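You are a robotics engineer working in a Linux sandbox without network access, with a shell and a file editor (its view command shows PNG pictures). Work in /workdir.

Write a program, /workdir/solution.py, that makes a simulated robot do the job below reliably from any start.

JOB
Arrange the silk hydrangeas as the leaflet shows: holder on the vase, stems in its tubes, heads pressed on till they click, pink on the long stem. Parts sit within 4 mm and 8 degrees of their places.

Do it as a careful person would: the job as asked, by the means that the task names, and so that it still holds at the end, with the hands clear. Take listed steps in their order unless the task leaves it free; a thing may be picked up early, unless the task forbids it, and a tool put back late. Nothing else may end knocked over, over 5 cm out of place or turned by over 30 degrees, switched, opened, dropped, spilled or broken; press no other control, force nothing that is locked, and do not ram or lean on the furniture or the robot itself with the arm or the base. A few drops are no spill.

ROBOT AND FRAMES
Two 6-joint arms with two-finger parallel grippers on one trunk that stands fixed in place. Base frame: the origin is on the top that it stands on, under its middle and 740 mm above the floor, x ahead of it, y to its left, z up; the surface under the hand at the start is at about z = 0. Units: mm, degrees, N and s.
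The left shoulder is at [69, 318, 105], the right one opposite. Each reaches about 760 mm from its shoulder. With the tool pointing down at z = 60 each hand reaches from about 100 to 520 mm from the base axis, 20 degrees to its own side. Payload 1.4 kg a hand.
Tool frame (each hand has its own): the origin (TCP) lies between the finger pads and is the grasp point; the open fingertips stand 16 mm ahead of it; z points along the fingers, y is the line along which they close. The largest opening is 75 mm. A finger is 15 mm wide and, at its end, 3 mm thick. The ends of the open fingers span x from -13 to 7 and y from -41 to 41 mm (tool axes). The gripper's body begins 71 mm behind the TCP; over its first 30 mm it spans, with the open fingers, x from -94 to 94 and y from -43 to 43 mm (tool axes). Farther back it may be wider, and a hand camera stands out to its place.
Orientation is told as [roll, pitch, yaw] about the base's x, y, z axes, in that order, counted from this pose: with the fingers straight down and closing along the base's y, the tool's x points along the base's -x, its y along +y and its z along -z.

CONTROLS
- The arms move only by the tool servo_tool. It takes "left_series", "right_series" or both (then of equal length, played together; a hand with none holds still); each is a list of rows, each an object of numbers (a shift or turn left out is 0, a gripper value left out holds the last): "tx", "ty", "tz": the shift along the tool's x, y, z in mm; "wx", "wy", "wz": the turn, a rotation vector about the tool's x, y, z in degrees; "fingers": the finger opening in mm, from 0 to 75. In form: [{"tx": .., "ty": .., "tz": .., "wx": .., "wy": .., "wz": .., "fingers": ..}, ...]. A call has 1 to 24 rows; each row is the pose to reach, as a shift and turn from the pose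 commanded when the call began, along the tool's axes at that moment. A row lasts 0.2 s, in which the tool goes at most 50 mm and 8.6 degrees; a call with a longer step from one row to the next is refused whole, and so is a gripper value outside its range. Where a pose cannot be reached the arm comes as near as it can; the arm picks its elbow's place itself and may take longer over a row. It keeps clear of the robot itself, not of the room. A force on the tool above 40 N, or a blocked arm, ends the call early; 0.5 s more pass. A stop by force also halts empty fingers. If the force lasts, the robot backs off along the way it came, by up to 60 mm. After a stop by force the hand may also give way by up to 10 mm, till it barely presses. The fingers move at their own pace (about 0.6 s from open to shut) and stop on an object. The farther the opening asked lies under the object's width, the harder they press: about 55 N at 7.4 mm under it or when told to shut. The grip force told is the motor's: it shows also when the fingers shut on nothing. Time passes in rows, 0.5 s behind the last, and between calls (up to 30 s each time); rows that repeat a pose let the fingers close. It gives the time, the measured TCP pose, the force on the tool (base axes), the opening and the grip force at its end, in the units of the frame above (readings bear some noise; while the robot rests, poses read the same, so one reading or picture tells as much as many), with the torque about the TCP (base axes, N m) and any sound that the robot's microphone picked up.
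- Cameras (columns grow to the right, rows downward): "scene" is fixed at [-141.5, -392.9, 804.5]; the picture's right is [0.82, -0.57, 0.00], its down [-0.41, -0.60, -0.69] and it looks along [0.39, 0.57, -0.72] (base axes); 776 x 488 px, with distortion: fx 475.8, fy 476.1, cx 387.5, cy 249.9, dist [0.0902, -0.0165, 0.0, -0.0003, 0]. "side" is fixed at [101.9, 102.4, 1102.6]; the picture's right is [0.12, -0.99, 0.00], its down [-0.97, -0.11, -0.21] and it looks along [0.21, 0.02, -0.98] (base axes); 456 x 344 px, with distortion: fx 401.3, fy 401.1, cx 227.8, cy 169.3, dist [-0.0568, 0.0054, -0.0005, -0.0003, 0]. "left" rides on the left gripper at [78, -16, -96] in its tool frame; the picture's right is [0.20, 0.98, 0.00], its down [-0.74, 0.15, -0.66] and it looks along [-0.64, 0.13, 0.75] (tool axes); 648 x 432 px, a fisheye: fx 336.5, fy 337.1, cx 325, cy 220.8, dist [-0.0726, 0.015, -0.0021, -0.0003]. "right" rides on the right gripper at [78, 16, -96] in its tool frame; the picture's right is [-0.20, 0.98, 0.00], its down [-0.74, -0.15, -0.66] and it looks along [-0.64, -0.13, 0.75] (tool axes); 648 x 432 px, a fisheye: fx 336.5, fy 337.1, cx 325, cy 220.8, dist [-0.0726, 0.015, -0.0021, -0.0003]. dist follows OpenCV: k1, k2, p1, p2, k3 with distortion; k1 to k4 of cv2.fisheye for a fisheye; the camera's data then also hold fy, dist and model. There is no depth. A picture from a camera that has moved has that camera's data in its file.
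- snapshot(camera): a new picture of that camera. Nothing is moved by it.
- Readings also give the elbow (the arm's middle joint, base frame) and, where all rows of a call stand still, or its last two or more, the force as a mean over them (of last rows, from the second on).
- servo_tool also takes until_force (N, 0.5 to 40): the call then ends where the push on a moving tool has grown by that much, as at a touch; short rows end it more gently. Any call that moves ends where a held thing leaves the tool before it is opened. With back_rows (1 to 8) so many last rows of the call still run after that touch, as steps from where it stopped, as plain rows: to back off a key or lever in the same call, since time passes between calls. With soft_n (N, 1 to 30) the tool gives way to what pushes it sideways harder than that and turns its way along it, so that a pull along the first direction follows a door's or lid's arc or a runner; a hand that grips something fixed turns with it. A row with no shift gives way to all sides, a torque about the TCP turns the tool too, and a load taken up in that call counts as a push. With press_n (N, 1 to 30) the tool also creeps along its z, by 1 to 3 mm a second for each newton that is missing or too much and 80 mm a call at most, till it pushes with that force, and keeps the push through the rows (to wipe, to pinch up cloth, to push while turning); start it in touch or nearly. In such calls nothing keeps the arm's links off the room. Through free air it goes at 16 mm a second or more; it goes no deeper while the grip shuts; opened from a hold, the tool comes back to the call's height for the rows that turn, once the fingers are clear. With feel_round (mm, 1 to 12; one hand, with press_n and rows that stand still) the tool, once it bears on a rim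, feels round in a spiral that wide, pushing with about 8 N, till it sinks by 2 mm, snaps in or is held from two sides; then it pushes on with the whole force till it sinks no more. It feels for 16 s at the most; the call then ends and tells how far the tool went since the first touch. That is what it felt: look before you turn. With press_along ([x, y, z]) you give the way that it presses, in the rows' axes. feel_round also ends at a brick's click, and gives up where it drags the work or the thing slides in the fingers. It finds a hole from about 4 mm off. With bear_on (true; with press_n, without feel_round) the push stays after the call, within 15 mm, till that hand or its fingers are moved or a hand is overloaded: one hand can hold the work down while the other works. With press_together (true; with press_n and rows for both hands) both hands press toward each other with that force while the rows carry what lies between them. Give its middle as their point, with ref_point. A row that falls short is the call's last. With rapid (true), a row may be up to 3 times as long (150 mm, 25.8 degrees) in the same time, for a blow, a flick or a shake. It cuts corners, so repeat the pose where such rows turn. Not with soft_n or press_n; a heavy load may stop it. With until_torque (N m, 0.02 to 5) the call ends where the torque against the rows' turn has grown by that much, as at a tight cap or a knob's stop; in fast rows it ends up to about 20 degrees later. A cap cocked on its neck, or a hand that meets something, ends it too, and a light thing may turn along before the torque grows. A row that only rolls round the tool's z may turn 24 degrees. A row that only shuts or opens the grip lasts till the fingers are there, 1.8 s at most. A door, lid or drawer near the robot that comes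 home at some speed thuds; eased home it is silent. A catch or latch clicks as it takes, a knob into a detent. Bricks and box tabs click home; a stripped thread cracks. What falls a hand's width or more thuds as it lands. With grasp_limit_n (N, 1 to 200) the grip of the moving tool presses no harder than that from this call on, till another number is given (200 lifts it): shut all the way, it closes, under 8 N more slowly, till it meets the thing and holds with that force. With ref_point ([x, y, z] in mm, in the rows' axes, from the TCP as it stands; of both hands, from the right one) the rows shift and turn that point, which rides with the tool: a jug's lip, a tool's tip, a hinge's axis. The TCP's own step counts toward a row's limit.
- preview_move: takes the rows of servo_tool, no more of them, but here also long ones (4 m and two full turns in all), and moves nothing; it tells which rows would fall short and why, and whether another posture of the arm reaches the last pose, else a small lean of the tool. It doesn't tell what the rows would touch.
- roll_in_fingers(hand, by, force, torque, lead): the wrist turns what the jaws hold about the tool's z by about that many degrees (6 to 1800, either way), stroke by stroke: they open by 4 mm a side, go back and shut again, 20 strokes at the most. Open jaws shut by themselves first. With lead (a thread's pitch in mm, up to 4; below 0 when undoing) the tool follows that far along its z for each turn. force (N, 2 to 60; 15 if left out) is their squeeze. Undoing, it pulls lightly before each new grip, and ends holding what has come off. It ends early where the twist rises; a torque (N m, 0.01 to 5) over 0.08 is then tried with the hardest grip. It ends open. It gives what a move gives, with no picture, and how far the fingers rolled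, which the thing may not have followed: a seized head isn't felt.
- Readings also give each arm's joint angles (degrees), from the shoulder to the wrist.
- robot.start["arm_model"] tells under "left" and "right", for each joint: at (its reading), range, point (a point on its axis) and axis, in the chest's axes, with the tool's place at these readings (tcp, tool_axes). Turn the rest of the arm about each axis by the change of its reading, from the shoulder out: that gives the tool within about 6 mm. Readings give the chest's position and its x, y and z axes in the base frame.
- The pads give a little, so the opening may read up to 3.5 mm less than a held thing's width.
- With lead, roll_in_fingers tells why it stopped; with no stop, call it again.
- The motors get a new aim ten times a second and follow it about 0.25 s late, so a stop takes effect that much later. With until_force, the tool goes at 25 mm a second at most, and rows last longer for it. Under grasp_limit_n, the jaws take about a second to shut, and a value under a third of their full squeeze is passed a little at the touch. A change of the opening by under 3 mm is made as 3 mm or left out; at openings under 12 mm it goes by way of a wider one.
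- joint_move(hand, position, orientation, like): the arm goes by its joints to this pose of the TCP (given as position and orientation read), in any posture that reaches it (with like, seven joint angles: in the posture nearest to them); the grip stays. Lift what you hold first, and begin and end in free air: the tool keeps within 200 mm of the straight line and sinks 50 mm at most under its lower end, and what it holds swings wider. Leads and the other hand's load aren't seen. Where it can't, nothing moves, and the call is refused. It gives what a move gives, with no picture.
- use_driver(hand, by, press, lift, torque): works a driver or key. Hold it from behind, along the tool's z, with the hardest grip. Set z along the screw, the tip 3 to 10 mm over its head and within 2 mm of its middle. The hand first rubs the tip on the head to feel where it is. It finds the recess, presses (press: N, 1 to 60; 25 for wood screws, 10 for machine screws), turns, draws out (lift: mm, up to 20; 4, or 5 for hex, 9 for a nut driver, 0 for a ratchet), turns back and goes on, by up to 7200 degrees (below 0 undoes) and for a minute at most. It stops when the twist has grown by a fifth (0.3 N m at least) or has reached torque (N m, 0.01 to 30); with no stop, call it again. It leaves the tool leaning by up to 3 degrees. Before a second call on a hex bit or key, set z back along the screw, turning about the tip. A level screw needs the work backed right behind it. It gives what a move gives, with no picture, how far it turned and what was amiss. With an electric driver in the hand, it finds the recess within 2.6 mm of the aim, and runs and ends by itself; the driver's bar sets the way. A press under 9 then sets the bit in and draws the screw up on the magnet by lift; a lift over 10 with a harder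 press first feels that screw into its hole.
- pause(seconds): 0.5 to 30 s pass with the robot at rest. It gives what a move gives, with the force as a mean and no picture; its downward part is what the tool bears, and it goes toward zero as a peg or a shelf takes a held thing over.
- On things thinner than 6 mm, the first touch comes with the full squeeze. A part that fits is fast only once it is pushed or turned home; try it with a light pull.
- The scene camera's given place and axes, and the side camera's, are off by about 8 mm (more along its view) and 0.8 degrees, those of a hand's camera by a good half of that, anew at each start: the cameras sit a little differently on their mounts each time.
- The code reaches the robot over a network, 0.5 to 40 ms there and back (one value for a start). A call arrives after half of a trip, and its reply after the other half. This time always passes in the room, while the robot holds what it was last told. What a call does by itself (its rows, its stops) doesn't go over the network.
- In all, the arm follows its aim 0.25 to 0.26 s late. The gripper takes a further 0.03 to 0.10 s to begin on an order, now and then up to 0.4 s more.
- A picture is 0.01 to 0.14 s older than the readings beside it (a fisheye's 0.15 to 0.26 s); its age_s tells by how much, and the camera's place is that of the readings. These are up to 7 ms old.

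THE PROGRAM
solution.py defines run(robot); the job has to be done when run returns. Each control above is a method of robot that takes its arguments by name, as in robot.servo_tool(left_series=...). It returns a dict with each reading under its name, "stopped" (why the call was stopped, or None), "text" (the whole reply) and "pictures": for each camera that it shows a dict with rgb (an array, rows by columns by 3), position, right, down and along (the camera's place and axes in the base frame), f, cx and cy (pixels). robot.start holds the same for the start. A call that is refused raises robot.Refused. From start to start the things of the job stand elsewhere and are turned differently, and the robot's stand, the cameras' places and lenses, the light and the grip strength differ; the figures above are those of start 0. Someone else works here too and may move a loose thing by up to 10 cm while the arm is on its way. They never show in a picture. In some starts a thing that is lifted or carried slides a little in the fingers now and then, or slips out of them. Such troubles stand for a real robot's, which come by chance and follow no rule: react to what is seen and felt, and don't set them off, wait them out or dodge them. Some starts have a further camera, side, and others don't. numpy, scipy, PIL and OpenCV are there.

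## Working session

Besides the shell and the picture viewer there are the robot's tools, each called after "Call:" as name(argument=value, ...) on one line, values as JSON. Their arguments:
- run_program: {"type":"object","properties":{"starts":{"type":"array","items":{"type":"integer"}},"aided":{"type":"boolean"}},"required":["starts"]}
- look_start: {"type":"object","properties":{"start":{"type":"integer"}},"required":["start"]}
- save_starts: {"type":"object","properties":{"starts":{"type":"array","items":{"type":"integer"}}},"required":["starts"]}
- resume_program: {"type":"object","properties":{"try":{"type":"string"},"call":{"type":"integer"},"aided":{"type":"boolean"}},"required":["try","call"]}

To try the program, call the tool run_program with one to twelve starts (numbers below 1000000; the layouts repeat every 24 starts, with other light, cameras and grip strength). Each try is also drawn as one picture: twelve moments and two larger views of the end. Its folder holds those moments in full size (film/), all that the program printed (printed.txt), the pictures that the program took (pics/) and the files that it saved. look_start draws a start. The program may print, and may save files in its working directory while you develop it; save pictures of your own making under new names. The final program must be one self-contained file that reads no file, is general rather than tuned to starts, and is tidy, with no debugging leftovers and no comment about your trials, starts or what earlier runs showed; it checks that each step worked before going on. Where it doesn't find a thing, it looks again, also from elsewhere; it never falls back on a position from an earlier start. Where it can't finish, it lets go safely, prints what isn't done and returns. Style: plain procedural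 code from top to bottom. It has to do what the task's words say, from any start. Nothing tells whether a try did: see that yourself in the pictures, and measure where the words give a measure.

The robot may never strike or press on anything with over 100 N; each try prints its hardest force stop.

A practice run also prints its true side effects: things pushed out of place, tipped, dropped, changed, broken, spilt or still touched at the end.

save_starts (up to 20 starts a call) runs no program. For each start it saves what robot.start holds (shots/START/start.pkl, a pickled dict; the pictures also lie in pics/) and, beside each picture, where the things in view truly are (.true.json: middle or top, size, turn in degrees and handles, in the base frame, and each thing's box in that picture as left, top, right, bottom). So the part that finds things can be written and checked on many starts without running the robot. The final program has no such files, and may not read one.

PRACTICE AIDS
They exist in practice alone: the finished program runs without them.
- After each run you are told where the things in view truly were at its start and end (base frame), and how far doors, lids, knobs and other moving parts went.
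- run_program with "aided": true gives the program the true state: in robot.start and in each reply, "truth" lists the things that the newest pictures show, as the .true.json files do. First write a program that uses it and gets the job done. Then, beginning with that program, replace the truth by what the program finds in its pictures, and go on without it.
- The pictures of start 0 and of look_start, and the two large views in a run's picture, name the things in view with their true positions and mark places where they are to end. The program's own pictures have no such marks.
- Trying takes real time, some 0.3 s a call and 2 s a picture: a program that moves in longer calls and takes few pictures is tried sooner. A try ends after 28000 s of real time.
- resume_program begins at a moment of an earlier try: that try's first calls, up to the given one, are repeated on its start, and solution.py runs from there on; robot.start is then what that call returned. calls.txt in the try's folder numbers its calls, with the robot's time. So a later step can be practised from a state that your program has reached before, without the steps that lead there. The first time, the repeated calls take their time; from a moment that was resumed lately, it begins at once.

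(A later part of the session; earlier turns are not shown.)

```bash
cd /workdir; ls; wc -l src/*.py; cat build.py; cat dev_solution.py; cat dev2.py
```

```text
__pycache__
build.py
cache.py
cal.py
cal2.py
design.py
dev.py
dev2.py
dev_solution.py
ed.py
edge.py
ev.py
fing.py
fitk.py
g_fing.py
g_grip.py
g_holder.py
g_stem.py
geo.py
kin0.py
lib0.py
pics
posy.py
runs
sfm.py
shots
solution.py
src
start0
t1.py
t10.py
t11.py
t12.py
t13.py
t14.py
t15.py
t16.py
t17.py
t18.py
t19.py
t2.py
t20.py
t21.py
t22.py
t23.py
t24.py
t25.py
t26.py
t27.py
t28.py
t29.py
t3.py
t30.py
t31.py
t32.py
t33.py
t34.py
t35.py
t4.py
t5.py
t6.py
t7.py
t8.py
t9.py
tmp
tools.py
tr.sh
   26 src/00_head.py
   69 src/10_geom.py
  179 src/20_arm.py
   46 src/25_body.py
   75 src/30_cam.py
  103 src/40_cal.py
  106 src/45_parts.py
  314 src/46_find.py
  183 src/50_path.py
   33 src/60_survey.py
  129 src/65_look.py
  135 src/70_plan.py
  134 src/80_handle.py
   87 src/90_run.py
 1619 total
import glob
open('/workdir/posy.py','w').write(''.join(open(f).read() for f in sorted(glob.glob('/workdir/src/*.py'))))
import sys;sys.path.insert(0,'/workdir')
import dev2,posy
def run(robot): dev2.logged(robot,posy.run)
"tracing wrapper for development runs"
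import os;os.environ['OMP_NUM_THREADS']='1';os.environ['OPENBLAS_NUM_THREADS']='1'
import pickle,time,sys,traceback,copy,resource,numpy as np,cv2
cv2.setNumThreads(1)
import posy as P
np.set_printoptions(precision=1,suppress=True,linewidth=200)
W=P.world;trace=open('trace.txt','w',buffering=1);events=[];depth=[0];state=P.Record(t=0,calls=0,pics=0,truth=None)
def say(*a): print('%5.0f %4d'%(state.t,state.calls),'  '*depth[0]+' '.join(map(str,a)),file=trace)
class Logger:
    def __init__(s,robot): s.r=robot;s.start=robot.start;s.Refused=robot.Refused;s.log=[];s.spent=0
    def __getattr__(s,name):
        def f(**k):
            t=time.time();r=getattr(s.r,name)(**k);s.spent+=time.time()-t;state.calls+=1;state.t=r.get('t',state.t)
            rr=dict(r);rr['pictures']={c:{a:b for a,b in v.items() if a!='rgb'} for c,v in r.get('pictures',{}).items()}
            s.log.append((name,k,rr,[a.sent for a in W.arms]))
            if name=='servo_tool' and sys._getframe(2).f_code.co_name=='press': h=next(iter(k))[:-7];say('push',np.array(r[h+'_position']),np.array(r[h+'_force']))
            if name=='snapshot': state.pics+=1;state.truth=r.get('truth')
            if r.get('stopped') or any(w in r['text'] for w in ('heard','out of reach')): say('!!',r.get('stopped'),'|',' '.join(l for l in r['text'].split('\n') if not l.startswith(('left','right','chest','t:','stops so')))[:300])
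            return r
        return f
def brief(x):
    if isinstance(x,P.Record):
        if hasattr(x,'kind'): return '<%s %d>'%(x.kind.name,[p is x for p in W.parts].index(True))
        if hasattr(x,'mount'): return x.name
        if hasattr(x,'rgb'): return 'v%d%s'%(x.number,x.arm.name[0])
        if hasattr(x,'grip'): return 'plan(%s cost %.1f grip %s)'%(x.arm.name,x.cost,P.to_step(x.grip))
    if isinstance(x,np.ndarray): return str(x) if x.size<8 else '.'
    if isinstance(x,(list,tuple)): return '['+' '.join(map(brief,x))+']' if len(x)<6 else '[..]'
    if isinstance(x,(float,np.floating)): return '%.2f'%x
    return str(x)
def where(p):
    if p.pose is None: return 'none'
    T=P.pose_of(p);return '%s az %.0f tilt %.1f%s'%(T[:3,3],np.degrees(np.arctan2(T[1,2],T[0,2])),P.angle(T[:3,2],P.UP),'')
def keep(name,parts,views):
    events.append(dict(name=name,t=state.t,call=state.calls,parts=[[p is x for p in W.parts].index(True) for x in parts],kinds=[p.kind.name for p in W.parts],held=[p.arm and p.arm.name for p in W.parts],truth=state.truth,
        views=[dict(number=v.number,arm=v.arm.name,camera=v.camera,lens=v.lens,focal=v.focal,centre=v.centre,states=copy.deepcopy(v.states),poses=[None if p.pose is None else P.pose_of(p,v) for p in W.parts]) for v in views]))
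def wrap(name,enter=False,after=None):
    if not hasattr(P,name): return
    f=getattr(P,name)
    def g(*a,**k):
        if enter: say(name,*map(brief,a));depth[0]+=1
        t=time.process_time();before=[p.pose for p in W.parts] if hasattr(W,'parts') else []
        try: r=f(*a,**k)
        except P.Setback as e:
            say(name,'SETBACK',e);raise
        finally: depth[0]-=enter
        extra=after(r,a,before) if after else ''
        t=time.process_time()-t
        if extra is not None and (not enter or r is not None or extra): say(name,*(() if enter else [brief(x) for x in a if brief(x)!='.']),'' if r is None else '-> '+brief(r),extra,'(%.0fs)'%t if t>1.5 else '')
        return r
    setattr(P,name,g)
def moved(p,before):
    b=before[[q is p for q in W.parts].index(True)]
    return where(p)+('' if b is None or p.pose is None else ' moved %s'%P.to_step(np.linalg.inv(b)@p.pose))
def a_snap(r,a,b): r.number=state.calls
def a_confirm(r,a,b): keep('confirm',[a[0]],a[1]);return ' '.join(notes)+' => '+moved(a[0],b)+(notes.clear() or '')
notes=[]
def a_like(r,a,b): notes.append('(fit %.2f cov %.2f)'%(getattr(a[0],'fit',0),r))
def a_measure(r,a,b):
    if len(a[0])<2: return None
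    keep('measure',a[0],a[1]);return ' ; '.join(moved(p,b)+' fit %.2f'%p.fit for p in a[0])
def a_hold(r,a,b):
    if depth[0]>1 and len(a)>1: say('hold',a[0].name,'width %.1f'%a[0].width)
def install_hooks():
    wrap('snapshot',after=a_snap);wrap('confirm',after=a_confirm);wrap('coverage',after=a_like);wrap('measure',after=a_measure);wrap('hold',after=a_hold)
    wrap('search',after=lambda r,a,b:where(a[0]));wrap('creep',after=lambda r,a,b:'F %s'%np.array(W.readings[a[0].name+'_force']));wrap('misfit')
    wrap('choose');wrap('lose');wrap('make_room',after=lambda r,a,b:None if r else 'PARKED');wrap('press');wrap('find_way',after=lambda r,a,b:'NO WAY' if r is None else None)
    for n in 'take_stock install locate take lift lay_down put_in line_up sight press_on draw_back stopover locate_vase clear_hands'.split(): wrap(n,True)
def checkpoint(name):
    r=W.robot;W.robot=None
    saved=[(p,getattr(p,'views',[])) for p in W.parts]
    for p,_ in saved: p.views=[]
    pickle.dump((W,P.dice.bit_generator.state,state.calls),open(f'ck_{name}.pkl','wb'));W.robot=r;say('checkpoint',name)
    for p,v in saved: p.views=v
def restore(path,robot):
    w,d,state.calls=pickle.load(open(path,'rb'));W.__dict__.update(w.__dict__);W.robot=robot;P.dice.bit_generator.state=d
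    kinds={k.name:k for k in (P.VASE,P.HOLDER,P.LONG_STEM,P.SHORT_STEM,P.PINK_HEAD,P.WHITE_HEAD)}
    for p in W.parts: p.kind=kinds[p.kind.name];p.__dict__.setdefault('place',None);p.__dict__.setdefault('clicked',False)
def logged(robot,f):
    install_hooks();L=Logger(robot);t0=time.time();inner=P.install
    def install(part,*a):
        checkpoint([p is part for p in W.parts].index(True))
        try: return inner(part,*a)
        finally: save()
    def save(): pickle.dump(L.log,open('log.pkl','wb'));pickle.dump(events,open('events.pkl','wb'))
    P.install=install
    try: f(L)
    except P.Setback as e: print("GAVE UP",e)
    except Exception: traceback.print_exc(file=sys.stdout,limit=-3)
    finally:
        save();print('calls',state.calls,'pics',state.pics,'real %.0f robot %.0f cpu %.0f mem %d'%(time.time()-t0,L.spent,time.process_time(),resource.getrusage(0).ru_maxrss/1e3))
def resume(robot,spec,call):
    "the world as it was after a call of an earlier whole run"
    import glob,ev
    run=ev.folder(spec);L=ev.log(run);first=int(open(run+'/first.txt').read()) if os.path.exists(run+'/first.txt') else 0
    cks=[(int(l.split()[1]),l.split()[-1]) for l in open(run+'/trace.txt') if ' checkpoint ' in l and int(l.split()[1])<=call]
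    path=f'{run}/ck_{cks[-1][1]}.pkl' if cks else open(run+'/from.txt').read();restore(path,robot);at=state.calls
    open('from.txt','w').write(path);open('first.txt','w').write(str(call))
    for n,k,r,s in L[max(at-first,0):call-first]:
        if 'left_position' in r: P.take_readings(r)
    if call>at:
        for a,s in zip(W.arms,L[call-first][3]): a.sent=s
        e=[e for e in ev.events(run) if e['call']<=call][-1];v=e['views'][-1]
        for p,T,h in zip(W.parts,v['poses'],e['held']):
            p.pose,p.arm=T,None
            if h: p.arm=W.arms[h=='right'];p.arm.held=p;p.pose=np.linalg.inv(v['states'][h].tool)@T
    state.calls=call
def carry_on(spec,call):
    "a program that goes on from a checkpoint"
    def go(robot):
        resume(robot,spec,call);inner=P.install;P.install=lambda part,*a:None if part.done else inner(part,*a)
        P.set_up=P.take_stock=lambda *a:None;P.look_round=lambda:None;P.run(robot)
    return go
```

```bash
cd /workdir; cat src/00_head.py src/10_geom.py src/20_arm.py src/25_body.py
```

```text
"""Arranges the silk hydrangeas: holder on the vase, stems in its tubes, heads on the stems.

The hands first look over the table and calibrate both arms from those pictures. Each part is then
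found by its colour, measured by its outline, picked up by whichever arm can bring it to its place,
and lined up there while the other hand watches from the side.

Lengths are in mm and angles in degrees. A pose is a 4 x 4 matrix; most functions take stacks.
"""
from types import SimpleNamespace as Record

import cv2
import numpy as np
from numpy.linalg import inv, norm
from scipy import ndimage, sparse
from scipy.sparse.linalg import spsolve
from scipy.spatial.transform import Rotation

UP = np.array([0.0, 0.0, 1.0])
world = Record()
dice = np.random.default_rng(1)


class Setback(Exception):
    """A step did not work out; it may be tried again."""


# ---------------------------------------------------------------- poses

def unit(v):
    return v / (norm(v, axis=-1, keepdims=True) + 1e-12)


def dot(a, b):
    return (a * b).sum(-1)


def angle(a, b):
    return np.degrees(np.arccos(np.clip(dot(unit(a), unit(b)), -1, 1)))


def heading(azimuth, elevation=0.0):
    a, e = np.broadcast_arrays(np.radians(azimuth), np.radians(elevation))
    return np.stack([np.cos(a) * np.cos(e), np.sin(a) * np.cos(e), np.sin(e)], -1)


def shift(x=0.0, y=0.0, z=0.0):
    offset = np.stack(np.broadcast_arrays(x, y, z), -1)
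    pose = np.tile(np.eye(4), offset.shape[:-1] + (1, 1))
    pose[..., :3, 3] = offset
    return pose


def spin(axis, degrees):
    """A turn about the axis "x", "y" or "z"."""
    i, j = {"x": (1, 2), "y": (2, 0), "z": (0, 1)}[axis]
    a = np.radians(degrees)
    pose = np.tile(np.eye(4), np.shape(a) + (1, 1))
    pose[..., i, i] = pose[..., j, j] = np.cos(a)
    pose[..., j, i], pose[..., i, j] = np.sin(a), -np.sin(a)
    return pose


def from_step(step):
    """The pose for a shift and a rotation vector."""
    step = np.asarray(step, float)
    pose = shift(*np.moveaxis(step[..., :3], -1, 0))
    turn = Rotation.from_rotvec(step[..., 3:].reshape(-1, 3), degrees=True)
    pose[..., :3, :3] = turn.as_matrix().reshape(step.shape[:-1] + (3, 3))
    return pose


def to_step(pose):
    turn = Rotation.from_matrix(pose[..., :3, :3].reshape(-1, 3, 3)).as_rotvec(degrees=True)
    return np.concatenate([pose[..., :3, 3], turn.reshape(pose.shape[:-2] + (3,))], -1)


def frame(origin, z, toward_x):
    z = unit(np.asarray(z, float))
    y = unit(np.cross(z, toward_x))
    columns = np.stack(np.broadcast_arrays(np.cross(y, z), y, z, origin), -1)
    pose = np.tile(np.eye(4), columns.shape[:-2] + (1, 1))
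    pose[..., :3, :] = columns
    return pose


def carry(pose, points):
    """Points (rows) given in the axes of a pose, told in the base frame."""
    return points @ np.swapaxes(pose[..., :3, :3], -1, -2) + pose[..., None, :3, 3]


def lifted(pose, offset):
    """The pose moved by an offset along the base's axes."""
    return shift(*np.moveaxis(np.asarray(offset, float), -1, 0)) @ pose


# ---------------------------------------------------------------- the arms

LOWEST = np.array([-148.0, -88, 22, -88, -84, -118])
HIGHEST = np.array([148.0, 118, 175, 88, 84, 118])
TOOL = spin("y", 180) @ shift(44, 0, 166.3)
LAG = np.array([(-.36, -1.1, -.92, -.85, -.58, -.55), (.38, .84, .7, .78, .58, .55)])  # command less angle, either way
STIFFNESS = np.radians([80, 80, 80, 10, 10, 10])  # N m per degree
PLAY = np.array([0.17, 0.1, 0.1, 0.1, 0.09, 0.08])
WEIGHTS = [(link, centre, -9.81 * kg * UP) for link, centre, kg in (
    (1, (0, 0, 132), 1.3), (2, (122, 0, 30), 0.9), (3, (0, 0, -37), 0.45), (4, (0, 0, 0), 0.35),
    (5, (-39, 0, -106), 0.8))]

# An arm's calibration: joint offsets, sag per N m, play, camera mount and foot; usual values, spread.
USUAL = np.array([[0] * 6, [0, .04, .04, .2, .6, .05], [.17, .1, .1, .1, .13, .08], [0] * 6, [0] * 6])
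SPREAD = np.array([[1.5, 1, 1, 2.5, 2.5, 2.5], [.01, .02, .02, .2, .3, .2], [.03] * 6,
                   [5, 5, 5, .35, .35, .35], [2.5, 2.5, 2.5, .3, .3, .01]])


def new_arm(name):
    side = 1 if name == "left" else -1
    mount = frame([78.2, -16.2 * side, -96.35], [-0.6422, 0.1333 * side, 0.7549],
                  [0.2031 * side, 0.9792, 0])
    return Record(name=name, side=side, home=shift(60, 300 * side, 105), mount=mount,
                  calibration=USUAL.astype(float), q=None, sent=None, pull=np.zeros(6), lag=LAG.copy(),
                  droop=np.zeros(6), adrift=True, held=None, claim=np.zeros((0, 4)))


def links(q):
    """Poses of the turret, upper arm, forearm, two wrist links and tool, from the arm's foot."""
    turret = spin("z", q[..., 0])
    upper = turret @ shift(20) @ spin("y", q[..., 1])
    fore = upper @ shift(0, 0, 264) @ spin("y", q[..., 2] - 90)
    wrist = fore @ shift(245, 0, 60) @ spin("y", q[..., 3] - 90)
    palm = wrist @ shift(0, 0, -74) @ spin("x", -q[..., 4])
    return turret, upper, fore, wrist, palm, palm @ spin("z", -q[..., 5]) @ TOOL


def solve_joints(foot, tool):
    """The joint angles for a tool pose; NaN where it is too far off."""
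    flange = inv(foot) @ tool @ inv(TOOL)
    turret = np.degrees(np.arctan2(flange[..., 1, 3], flange[..., 0, 3]))
    m = spin("z", -turret) @ flange
    pitch = np.arctan2(m[..., 0, 2], m[..., 2, 2])
    out, up = m[..., 0, 3] - 20 + 74 * np.sin(pitch), m[..., 2, 3] + 74 * np.cos(pitch)
    fore = np.hypot(245, 60)
    cosine = (out ** 2 + up ** 2 - 264 ** 2 - fore ** 2) / (2 * 264 * fore)
    bend = np.arccos(np.where(abs(cosine) <= 1, cosine, np.nan))
    shoulder = np.arctan2(out, up) - np.arctan2(fore * np.sin(bend), 264 + fore * np.cos(bend))
    elbow = bend + np.arctan2(60, 245)
    return np.degrees(np.stack([
        np.radians(turret), shoulder, elbow, pitch + np.pi - shoulder - elbow,
        np.arcsin(np.clip(m[..., 1, 2], -1, 1)), -np.arctan2(m[..., 1, 0], m[..., 1, 1])], -1))


def joint_torques(q, loads):
    """What forces put on each joint, in N m. Each load names its link, a point in that link's axes and a force."""
    poses = turret, upper, fore, wrist, palm, tool = links(q)
    places = [link[..., :3, 3] for link in (turret, upper, fore, wrist, palm, palm)]
    axes = [UP, upper[..., :3, 1], fore[..., :3, 1], wrist[..., :3, 1], -palm[..., :3, 0], tool[..., :3, 2]]
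    torques = np.zeros(q.shape)
    for link, point, force in loads:
        point = carry(poses[link], np.asarray(point)[..., None, :])[..., 0, :]
        for j in range(link + 1):
            torques[..., j] += dot(np.cross(point - places[j], force), axes[j]) / 1000
    return torques


def misreading(calibration, q, pull):
    """True joint angles less the read ones. Weight, or else the last motion, takes up a joint's play."""
    offset, sag, play = np.moveaxis(calibration, -2, 0)[:3]
    torque = joint_torques(q, WEIGHTS)
    return offset + sag * torque + play * np.tanh(25 * torque - 2 * pull)


def lead_for(q, point, direction):
    """How far each joint's command has to lead to push with one newton at a point of the tool."""
    return joint_torques(q, [(5, point, direction)]) / STIFFNESS


def foot_of(arm):
    return arm.home @ from_step(arm.calibration[4])


def true_joints(arm):
    return arm.q + misreading(arm.calibration, arm.q, arm.pull)


def tool_at(arm, q):
    return foot_of(arm) @ links(q)[-1]


def joints_for(arm, tool):
    return solve_joints(foot_of(arm), tool)


def leeway(arm, q):
    """How far the true joint angles are from the nearest limit."""
    motors = q - arm.calibration[0]
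    return np.nan_to_num(np.minimum(motors - LOWEST, HIGHEST - motors).min(-1), nan=-99)


def tool_of(arm):
    return tool_at(arm, true_joints(arm))


def other(arm):
    return world.arms[world.arms[0] is arm]


def take_readings(reply):
    """Notes each arm's motor angles, and at which end of its play each joint rests."""
    world.readings = reply
    for arm in world.arms:
        tool = shift(*reply[arm.name + "_position"])
        tool[:3, :3] = Rotation.from_euler("xyz", reply[arm.name + "_orientation"], degrees=True).as_matrix()
        tool = tool @ spin("y", 180)
        read = np.delete(np.array(reply[arm.name + "_joint angles"], float), 2) - [0, 0, 0, 0, 90, 0]
        read[[0, 4, 5]] *= -arm.side
        solved = solve_joints(arm.home, tool)
        q = np.where(abs(solved - read) < 0.2, (solved + read) / 2, read)
        if arm.q is not None:
            arm.pull = np.clip(arm.pull + (q - arm.q) / PLAY, -1, 1)
        arm.q, arm.sent = q, q if arm.sent is None else arm.sent
        arm.width = reply[arm.name + "_gripper_width"]


def send(arm, path, fingers=None, **options):
    """Plays a list of motor angles, one row each."""
    for first in range(0, len(path), 24):
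        part = np.array(path[first:first + 24])
        steps = to_step(inv(links(arm.sent)[-1]) @ links(part)[-1])
        rows = [dict(zip(("tx", "ty", "tz", "wx", "wy", "wz"), step.tolist())) for step in steps]
        series = {arm.name + "_series": rows if fingers is None else [dict(row, fingers=fingers) for row in rows]}
        try:
            if np.any(part != arm.sent) and "fall short" in world.robot.preview_move(**series)["text"]:
                raise Setback(f"the {arm.name} arm cannot go that way")
            reply = world.robot.servo_tool(**series, **options)
        except world.robot.Refused as refusal:
            raise Setback(f"the {arm.name} arm refused a move: {refusal}")
        if arm.held is not None and is_head(arm.held.kind):
            arm.held.clicked |= any(sound in str(reply.get("heard")) for sound in ("snap", "click"))
        cut_short = reply["stopped"] or "out of reach" in reply["text"]
        arm.sent = None if cut_short else part[-1]
        take_readings(reply)
        if cut_short:
            arm.adrift = True
            raise Setback(f"the {arm.name} arm was stopped: {reply['stopped'] or 'out of reach'}")


def reset_command(arm):
    """Rows count from the last command, which is unknown after a stop. A move to the pose read makes it known."""
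    position, orientation, like = (world.readings[f"{arm.name}_{name}"]
                                   for name in ("position", "orientation", "joint angles"))
    try:
        reply = world.robot.joint_move(hand=arm.name, position=position, orientation=orientation, like=like)
    except world.robot.Refused:
        return
    arm.sent, arm.adrift = arm.q, False
    take_readings(reply)


def hold(arm, rows=3, **options):
    send(arm, [arm.sent] * rows, **options)


def sweep(arm, corners, pace=32.0, settle=0):
    """Moves through true joint angles, straight in joint space and at most pace mm a row."""
    path, start = [], arm.sent
    for corner in corners:
        end = corner - misreading(arm.calibration, corner, 0)
        tools = links(np.linspace(start, end, 21))[-1]
        steps = to_step(inv(tools[:-1]) @ tools[1:])
        effort = 20 * max(norm(steps[:, :3], axis=1).max(), 4.2 * norm(steps[:, 3:], axis=1).max())
        share = np.linspace(0, 1, int(1.3 * effort / pace) + 3)[1:, None]
        path += list(start + (end - start) * (share - 0.3 * np.sin(2 * np.pi * share) / (2 * np.pi)))
        start = end
    send(arm, path + [start] * settle)


# ---------------------------------------------------------------- the room the arms take up

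# Balls (x, y, z, radius). A finger's y counts from its pad; its first five balls are the tip.
FINGER_BALLS = np.array(
    [(x, 1.5, 13, 3.2) for x in (-3, 3.5)] + [(x, 2.2, 5, 4.5) for x in (-11, -4, 3)]
    + [(x, 3.2, -6, 6) for x in (-17, -8, 1.5)] + [(x, 6, -20, 8.5) for x in (-25, -13, -1)]
    + [(x, 10, -38, 12) for x in (-36, -20, -4)] + [(x, 12, -59, 16) for x in (-80, -56, -32, -8)])
PALM_BALLS = np.array(
    [(x, y, -82, 21) for x in (-78, -44, -10) for y in (-27, 0, 27)] + [(-44, 0, z, 35) for z in (-112, -150)])
WRIST_BALLS = np.array([(0, 0, -4, 50), (0, 0, -64, 38), (65, 0, -70, 40)])
FORE_BALLS = np.array([(0, 5, 0, 52), (24, 38, 44, 47), (-15, 0, 58, 42)] + [(x, 0, 55, 42) for x in (75, 135, 195)])
UPPER_BALLS = np.array([(0, 0, z, 44) for z in (0, 50, 105, 160, 215)])
TURRET_BALLS = np.array([(-5, 0, -80, 50), (10, 10, -28, 48), (-35, 0, -43, 35)])
MAST_BALLS = np.array([(35 - 0.17 * z, 0, z, 52 if z < 100 else 36) for z in range(20, 700, 45)])
TRUNK_COUNT = len(UPPER_BALLS) + len(TURRET_BALLS)


def carry_balls(pose, balls):
    centres = carry(pose, balls[:, :3])
    return np.concatenate([centres, np.broadcast_to(balls[:, 3:], centres.shape[:-1] + (1,))], -1)


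def hand_balls(arm, width):
    """The gripper and its camera, in the tool's axes; the ten fingertip balls come first."""
    finger = FINGER_BALLS + [0, width / 2, 0, 0]
    fingers = np.stack([finger, finger * [1, -1, 1, 1]], 1).reshape(-1, 4)
    camera = carry(arm.mount @ from_step(arm.calibration[3]), np.array([(0, 0, -10)]))[0]
    bracket = np.linspace([-10, 0, -122, 10], [*camera, 10], 6)[1:-1]
    return np.vstack([fingers, PALM_BALLS, bracket, [*camera, 20]])


def arm_balls(arm, q, width):
    """The whole arm at true joint angles, from the fingertips to the foot."""
    turret, upper, fore, wrist, _, tool = (foot_of(arm) @ link for link in links(q))
    return np.concatenate([carry_balls(tool, hand_balls(arm, width)), carry_balls(wrist, WRIST_BALLS),
                           carry_balls(fore, FORE_BALLS), carry_balls(upper, UPPER_BALLS),
                           carry_balls(turret, TURRET_BALLS)], -2)


def gaps(balls, others):
    """For each ball, the distance from its surface to that of the nearest of the others."""
    a, b = balls[..., :3], others[..., :3]
    squares = dot(a, a)[..., None] - 2 * a @ np.swapaxes(b, -1, -2) + dot(b, b)[..., None, :]
    return (np.sqrt(np.maximum(squares, 0)) - others[..., None, :, 3]).min(-1, initial=999) - balls[..., 3]
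```

```bash
cd /workdir; cat src/30_cam.py src/40_cal.py src/45_parts.py
```

```text
# ---------------------------------------------------------------- pictures

# Cuts through a finger, from the tip back: z, the far edge's x, thickness.
FINGER = np.array([(16, -5, 3), (2, -17, 5.5), (-12, -26, 8), (-32, -39, 17), (-52, -54, 25), (-69, -94, 25)])


def project(view, points):
    """The pixels of points of the base frame."""
    x, y, z = np.moveaxis((points - view.camera[:3, 3]) @ view.camera[:3, :3], -1, 0)
    off = np.hypot(x, y) + 1e-9
    theta = np.minimum(np.arctan2(off, z), 1.5)
    scale = theta * np.polyval(view.lens, theta ** 2) / off
    return np.stack([x * scale, y * scale], -1) * view.focal + view.centre


def rays(view, pixels):
    """Directions in the camera's axes."""
    flat = (pixels - view.centre) / view.focal
    theta = off = norm(flat, axis=-1, keepdims=True)
    for _ in range(8):
        theta = off / np.polyval(view.lens, theta ** 2)
    return np.concatenate([unit(flat) * np.sin(theta), np.cos(theta)], -1)


def pick(image, pixels):
    """The image's values at the nearest pixels; those of its border outside."""
    column = np.clip(pixels[..., 0] + 0.5, 0, image.shape[1] - 1).astype(int)
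    row = np.clip(pixels[..., 1] + 0.5, 0, image.shape[0] - 1).astype(int)
    return image[row, column]


def camera_pose(arm, calibration, q, pull):
    joints = q + misreading(calibration, q, pull)
    mount = arm.mount @ from_step(calibration[..., 3, :])
    return arm.home @ from_step(calibration[..., 4, :]) @ links(joints)[-1] @ mount


def finger_mask(view, tool, width):
    """Where the hand's own fingers are in its picture."""
    mask = np.zeros(view.rgb.shape[:2], np.uint8)
    pieces = [[(x, y, z) for x in (-94, -44, 6.5) for y in np.linspace(-44, 44, 9) for z in (-67, -80)]]
    for side in (-1, 1):
        cuts = [[(x, side * (width / 2 + y), z) for x in (far, 6.5) for y in (0, thick)]
                for z, far, thick in FINGER]
        pieces += [a + b for a, b in zip(cuts, cuts[1:])]
    for corners in pieces:
        pixels = project(view, carry(tool, np.array(corners)))
        cv2.fillConvexPoly(mask, cv2.convexHull(pixels.round().astype(np.int32)), 1)
    return mask


def snapshot(arm):
    picture = world.robot.snapshot(camera=arm.name)["pictures"][arm.name]
    view = Record(arm=arm, rgb=np.ascontiguousarray(picture["rgb"]), lens=np.r_[picture["dist"][3::-1], 1],
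                  focal=np.array([picture["f"], picture["fy"]]), centre=np.array([picture["cx"], picture["cy"]]),
                  states={a.name: Record(q=a.q, pull=a.pull, width=a.width) for a in world.arms})
    develop(view)
    return view


def develop(view):
    """Works out where the camera and both tools stood, and which pixels show the room."""
    own = view.states[view.arm.name]
    view.camera = camera_pose(view.arm, view.arm.calibration, own.q, own.pull)
    for arm in world.arms:
        state = view.states[arm.name]
        state.joints = state.q + misreading(arm.calibration, state.q, state.pull)
        state.tool = tool_at(arm, state.joints)
    rows, columns = np.indices(view.rgb.shape[:2])
    blind = finger_mask(view, own.tool, own.width)
    blind[np.hypot(columns - view.centre[0], rows - view.centre[1]) > 0.98 * view.focal[0]] = 1
    blind[[0, -1]] = blind[:, [0, -1]] = 1
    view.clear = cv2.dilate(blind, np.ones((7, 7))) == 0


# ---------------------------------------------------------------- calibration

def keypoints(view):
    sift = cv2.SIFT_create(nfeatures=1500, contrastThreshold=0.012)
    mask = cv2.erode(view.clear.astype(np.uint8), np.ones((15, 15)))
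    keys, words = sift.detectAndCompute(cv2.cvtColor(view.rgb, cv2.COLOR_RGB2GRAY), mask)
    if len(keys) < 2:
        return np.tile(UP, (2, 1)), np.zeros((2, 128), np.float32)
    pixels = np.array([key.pt for key in keys]) - 0.25
    return rays(view, pixels), np.sqrt(words / words.sum(1, keepdims=True))


def matches(view_a, view_b, keys_a, keys_b):
    """Index pairs of keypoints that look alike and fit one relative pose of the two cameras."""
    alike = keys_a[1] @ keys_b[1].T
    i, j = np.arange(len(alike)), alike.argmax(1)
    best, good = alike[i, j], alike.argmax(0)[j] == i
    alike[i, j] = 0
    a, b = keys_a[0], keys_b[0][j]
    across = np.cross(a @ view_a.camera[:3, :3].T, b @ view_b.camera[:3, :3].T)
    good &= (1 - best < 0.64 * (1 - alike.max(1))) & (angle(a, b) > 1)
    good &= abs(across @ unit(view_b.camera[:3, 3] - view_a.camera[:3, 3])) < 0.15
    if good.sum() < 12:
        return []
    a, b = a[good], b[good]
    _, fits = cv2.findEssentialMat(a[:, :2] / a[:, 2:], b[:, :2] / b[:, 2:], np.eye(3),
                                   cv2.USAC_MAGSAC, 0.999, 1.2 / view_a.focal[0])
    if fits is None or fits.sum() < 10:
        return []
    return np.c_[i, j][good][fits.ravel() > 0]


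def landmarks(views):
    """Spots seen in three pictures or more: their rough places, and each sighting's view, spot and ray."""
    keys = [keypoints(view) for view in views]
    first = np.cumsum([0] + [len(k[0]) for k in keys])
    pairs = np.array([pair + first[[a, b]] for a in range(len(views)) for b in range(a)
                      for pair in matches(views[a], views[b], keys[a], keys[b])]).reshape(-1, 2)
    graph = sparse.coo_matrix((np.ones(len(pairs)), pairs.T), shape=(first[-1], first[-1]))
    label = sparse.csgraph.connected_components(graph, directed=False)[1]
    owner, ray = np.repeat(np.arange(len(views)), np.diff(first)), np.vstack([k[0] for k in keys])
    cameras = np.array([view.camera for view in views])
    spots, sightings = [], []
    for group in np.flatnonzero(np.bincount(label) >= 3):
        members = np.flatnonzero(label == group)
        members = members[np.bincount(owner[members])[owner[members]] == 1]
        if len(members) < 3:
            continue
        eyes = cameras[owner[members], :3, 3]
        ways = np.einsum("nij,nj->ni", cameras[owner[members], :3, :3], ray[members])
        across = np.eye(3) - ways[:, :, None] * ways[:, None]
        spot = np.linalg.solve(across.sum(0) + 1e-9 * np.eye(3), np.einsum("nij,nj->i", across, eyes))
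        depth = dot(spot - eyes, ways)
        if depth.min() > 60 and depth.max() < 1500:
            sightings += [(member, len(spots)) for member in members]
            spots.append(spot)
    if len(spots) < 100:
        raise Setback("the pictures show too little to calibrate the arms")
    members, which = np.array(sightings).T
    return np.array(spots), owner[members], which, ray[members]


def calibrate(views):
    """Bundle adjustment of both arms' calibrations and of the landmarks, which it returns."""
    spots, owner, which, ray = landmarks(views)
    sideways = unit(np.cross(ray, [0, 1, 0]))
    sideways = np.stack([sideways, np.cross(ray, sideways)], 1) * views[0].focal[0]
    usual = np.r_[USUAL.ravel(), USUAL.ravel(), np.zeros(6 * len(views))]
    spread = np.r_[SPREAD.ravel(), SPREAD.ravel(), np.full(6 * len(views), 0.07)]
    x = usual.copy()
    slots = np.array([np.r_[30 * (view.arm.side < 0) + np.arange(30), 60 + 6 * k + np.arange(6)]
                      for k, view in enumerate(views)])
    columns = np.repeat(np.c_[slots[owner], len(x) + 3 * which[:, None] + np.arange(3)], 2, 0)
    for tolerance in np.r_[np.geomspace(40, 0.7, 14), [0.7] * 4]:
        tried = x[slots][:, None] + 1e-3 * np.eye(37, 36, -1)
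        cameras = np.array([camera_pose(view.arm, t[:, :30].reshape(-1, 5, 6),
                                        view.states[view.arm.name].q + t[:, 30:], view.states[view.arm.name].pull)
                            for view, t in zip(views, tried)])
        slopes = to_step(inv(cameras[:, :1]) @ cameras[:, 1:]) / 1e-3
        turns = cameras[owner, 0, :3, :3]
        seen = np.einsum("nji,nj->ni", turns, spots[which] - cameras[owner, 0, :3, 3])
        way = unit(seen)
        miss = np.einsum("nij,nj->ni", sideways, way)
        weight = (dot(way, ray) > 0.5) / (1 + dot(miss, miss) / (2 * tolerance) ** 2) / (0.6 * tolerance)
        by_seen = (sideways - miss[:, :, None] * way[:, None]) * (weight / norm(seen, axis=1))[:, None, None]
        by_camera = np.concatenate([-by_seen, np.radians(np.cross(by_seen, seen[:, None]))], 2)
        block = np.concatenate([by_camera @ slopes[owner].swapaxes(1, 2), by_seen @ turns.swapaxes(1, 2)], 2)
        jacobian = sparse.csr_matrix((block.ravel(), columns.ravel(), 39 * np.arange(len(columns) + 1)),
                                     shape=(len(columns), len(x) + spots.size))
        stiffness = np.r_[spread ** -2.0, np.full(spots.size, 1e-5)]
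        gradient = jacobian.T @ (miss * weight[:, None]).ravel()
        gradient[:len(x)] += (x - usual) / spread ** 2
        step = spsolve((jacobian.T @ jacobian + sparse.diags(stiffness)).tocsc(), -gradient,
                       permc_spec="MMD_AT_PLUS_A")
        x += step[:len(x)]
        spots += np.clip(step[len(x):].reshape(-1, 3), -200, 200)
    for arm, calibration in zip(world.arms, x[:60].reshape(2, 5, 6)):
        arm.calibration = calibration
    for view in views:
        develop(view)
    return spots[np.bincount(which, norm(miss, axis=1) < 1.2) >= 3]


# ---------------------------------------------------------------- the parts

# Each kind has balls that fill it and rods whose edges can be seen. Its z runs up through it, from the
# vase's rim, the underside of the holder's disc, a stem's foot or the mouth of a head's socket.
# A stem's x points between its leaves, and a tube's x outward.
TUBES = spin("z", np.array([0, 120, 240])) @ shift(22, 0, 42.5) @ spin("y", 17)
VASE_HEIGHT, PLUG, TUBE_DEPTH, LEAF, PIN, BLOOM = 80.0, 9.5, 30.0, 2.0, 10.5, 44.0
GREEN, GOLD, PURPLE, WHITE, WOOD = range(5)


def ring(count, radius, z, size):
    return np.c_[radius * heading(np.arange(count) * 360 / count) + z * UP, np.full(count, size)]


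def rod(low, high, radius, sides=0, low_rim=0, high_rim=0, pose=np.eye(4), hollow=False, flare=0.0):
    """A cylinder or slender cone along z, and how many points of each side and of each rim are looked for."""
    marks = [(low + (high - low) * (k + 0.5) / sides, 0, side) for k in range(sides) for side in (-1, 1)]
    for z, end, count in ((low, -1, low_rim), (high, 1, high_rim)):
        marks += [(z, end, 2 * np.pi * (k + 0.5) / count) for k in range(count)]
    return Record(pose=pose, low=low, high=high, radius=radius, hollow=hollow, flare=flare, marks=np.array(marks))


def new_kind(name, colour, balls, rods, core, sights, green=0, domes=(), freedom=(1, 1, 1, 2, 2, 3), **more):
    """A search starts from its core, and a picture of it should show its sights. Its last balls may be green.

    It is nowhere thicker than bulk, leans by lean when it rests, and goes depth far into its place.
    The fingers open to opening for it, shut on thickness and press with squeeze newtons.
    In its place it may be off by its limits: sideways, lengthways, in tilt and in turn.
    """
    colours = np.array([colour] * (len(balls) - green) + [GREEN] * green)
    return Record(name=name, colour=colour, colours=colours, balls=balls, rods=rods, core=np.array(core, float),
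                  sights=np.array(sights, float), domes=domes, freedom=freedom, **more)


def stem_kind(name, length):
    leaf = [(12, 0), (20, -9), (20, 9), (29, -11), (29, 0), (29, 11), (38, -6), (38, 6), (47, 0)]
    leaves = [(*(out * heading(side) + across * heading(side + 90) + (41.5 + 0.2 * out) * UP), LEAF)
              for side in (-33, 33) for out, across in leaf]
    neck = length - PIN
    balls = np.vstack([np.linspace((0, 0, 3, 3), (0, 0, neck - 2, 3), int(neck / 7)), (0, 0, length - 2.1, 2.1), leaves])
    rods = [rod(2, neck - 6, 3, int(length / 5)), rod(neck - 1.5, neck, 4.7, 1, 0, 10), rod(neck + 1, length - 2, 2.1, 3)]
    return new_kind(name, GREEN, balls, rods, (0, 0, 44, 3), [(0, 0, 5), (25, 0, 47), (0, 0, 70), (0, 0, length)],
                    domes=[(3, -3), (length - 2.1, 2.1)],
                    length=length, bulk=24, lean=50, depth=TUBE_DEPTH, opening=26, thickness=6, squeeze=40,
                    limits=[3.5, 3.5, 7, 6])


def head_kind(name, colour):
    petals = np.c_[26 * heading(137.5 * np.arange(24), np.degrees(np.arcsin(np.linspace(-0.8, 0.97, 24)))), [3] * 24]
    balls = np.vstack([(0, 0, BLOOM, 27), petals + [0, 0, BLOOM, 0], [(0, 0, z, 5.5) for z in (4, 8, 12)]])
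    socket = rod(0, 13, 6, 7, 14, flare=0.08)
    return new_kind(name, colour, balls, [socket], (0, 0, BLOOM, 22), [(0, 0, 4), (0, 0, 75)], green=3,
                    bulk=33, lean=0, depth=PIN, opening=75, thickness=55, squeeze=30, limits=[4, 4, 12, 0])


VASE = new_kind(
    "vase", PURPLE, np.vstack([ring(8, 22, -7, 5), ring(10, 30, -24, 12), ring(14, 38, -41, 13), (0, 0, -40, 30)]),
    [rod(-4, 0, 30.8, 0, 0, 40), rod(-1, 0, 24, 0, 0, 40, hollow=True)],
    (0, 0, -36, 30), ring(4, 50, -20, 0)[:, :3], freedom=(1, 1, 0.05, 0, 0, 0), bulk=60, lean=0)
HOLDER = new_kind(
    "holder", GOLD, np.vstack([ring(9, 23.5, 5, 5.5), ring(6, 13, 0.3, 9.5),
                               *carry_balls(TUBES, np.array([(0, 0, z, 6.9) for z in (-5, -14, -23)]))]),
    [rod(0, 9.6, 29, 1, 36, 36), rod(-PLUG, 0, 22, 2, 30)] + [rod(-36, 0, 6.9, 8, 0, 14, tube) for tube in TUBES],
    (0, 0, 8, 12), [*TUBES[:, :3, 3], (0, 0, 10)], bulk=33, lean=0, depth=PLUG, opening=30, thickness=13.8,
    squeeze=40, limits=[3, 3, 4, 0])
LONG_STEM, SHORT_STEM = stem_kind("long stem", 135), stem_kind("short stem", 98)
PINK_HEAD, WHITE_HEAD = head_kind("pink head", PURPLE), head_kind("white head", WHITE)


def is_head(kind):
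    return kind is PINK_HEAD or kind is WHITE_HEAD


def known_parts():
    return [part for part in world.parts if part.pose is not None]


def core_of(part):
    return carry(pose_of(part), part.kind.core[None, :3])[0]


def pose_of(part, view=None):
    """Where a part is, or was at the time of a picture. A held part's own pose counts from the tool."""
    return carrier_of(part, view) @ part.pose


def carrier_of(part, view):
    if part.arm is None:
        return np.eye(4)
    return tool_of(part.arm) if view is None else view.states[part.arm.name].tool


def upright(part):
    """Whether a part can only be standing straight: the vase, or a head that is as high as on its peg."""
    return part.kind is VASE or (is_head(part.kind) and part.arm is None and 48 < core_of(part)[2] < 72)


def straighten(part):
    if upright(part):
        part.pose = shift(*core_of(part) - part.kind.core[:3])


def balls_of(part, view=None):
    return carry_balls(pose_of(part, view), part.kind.balls)
```

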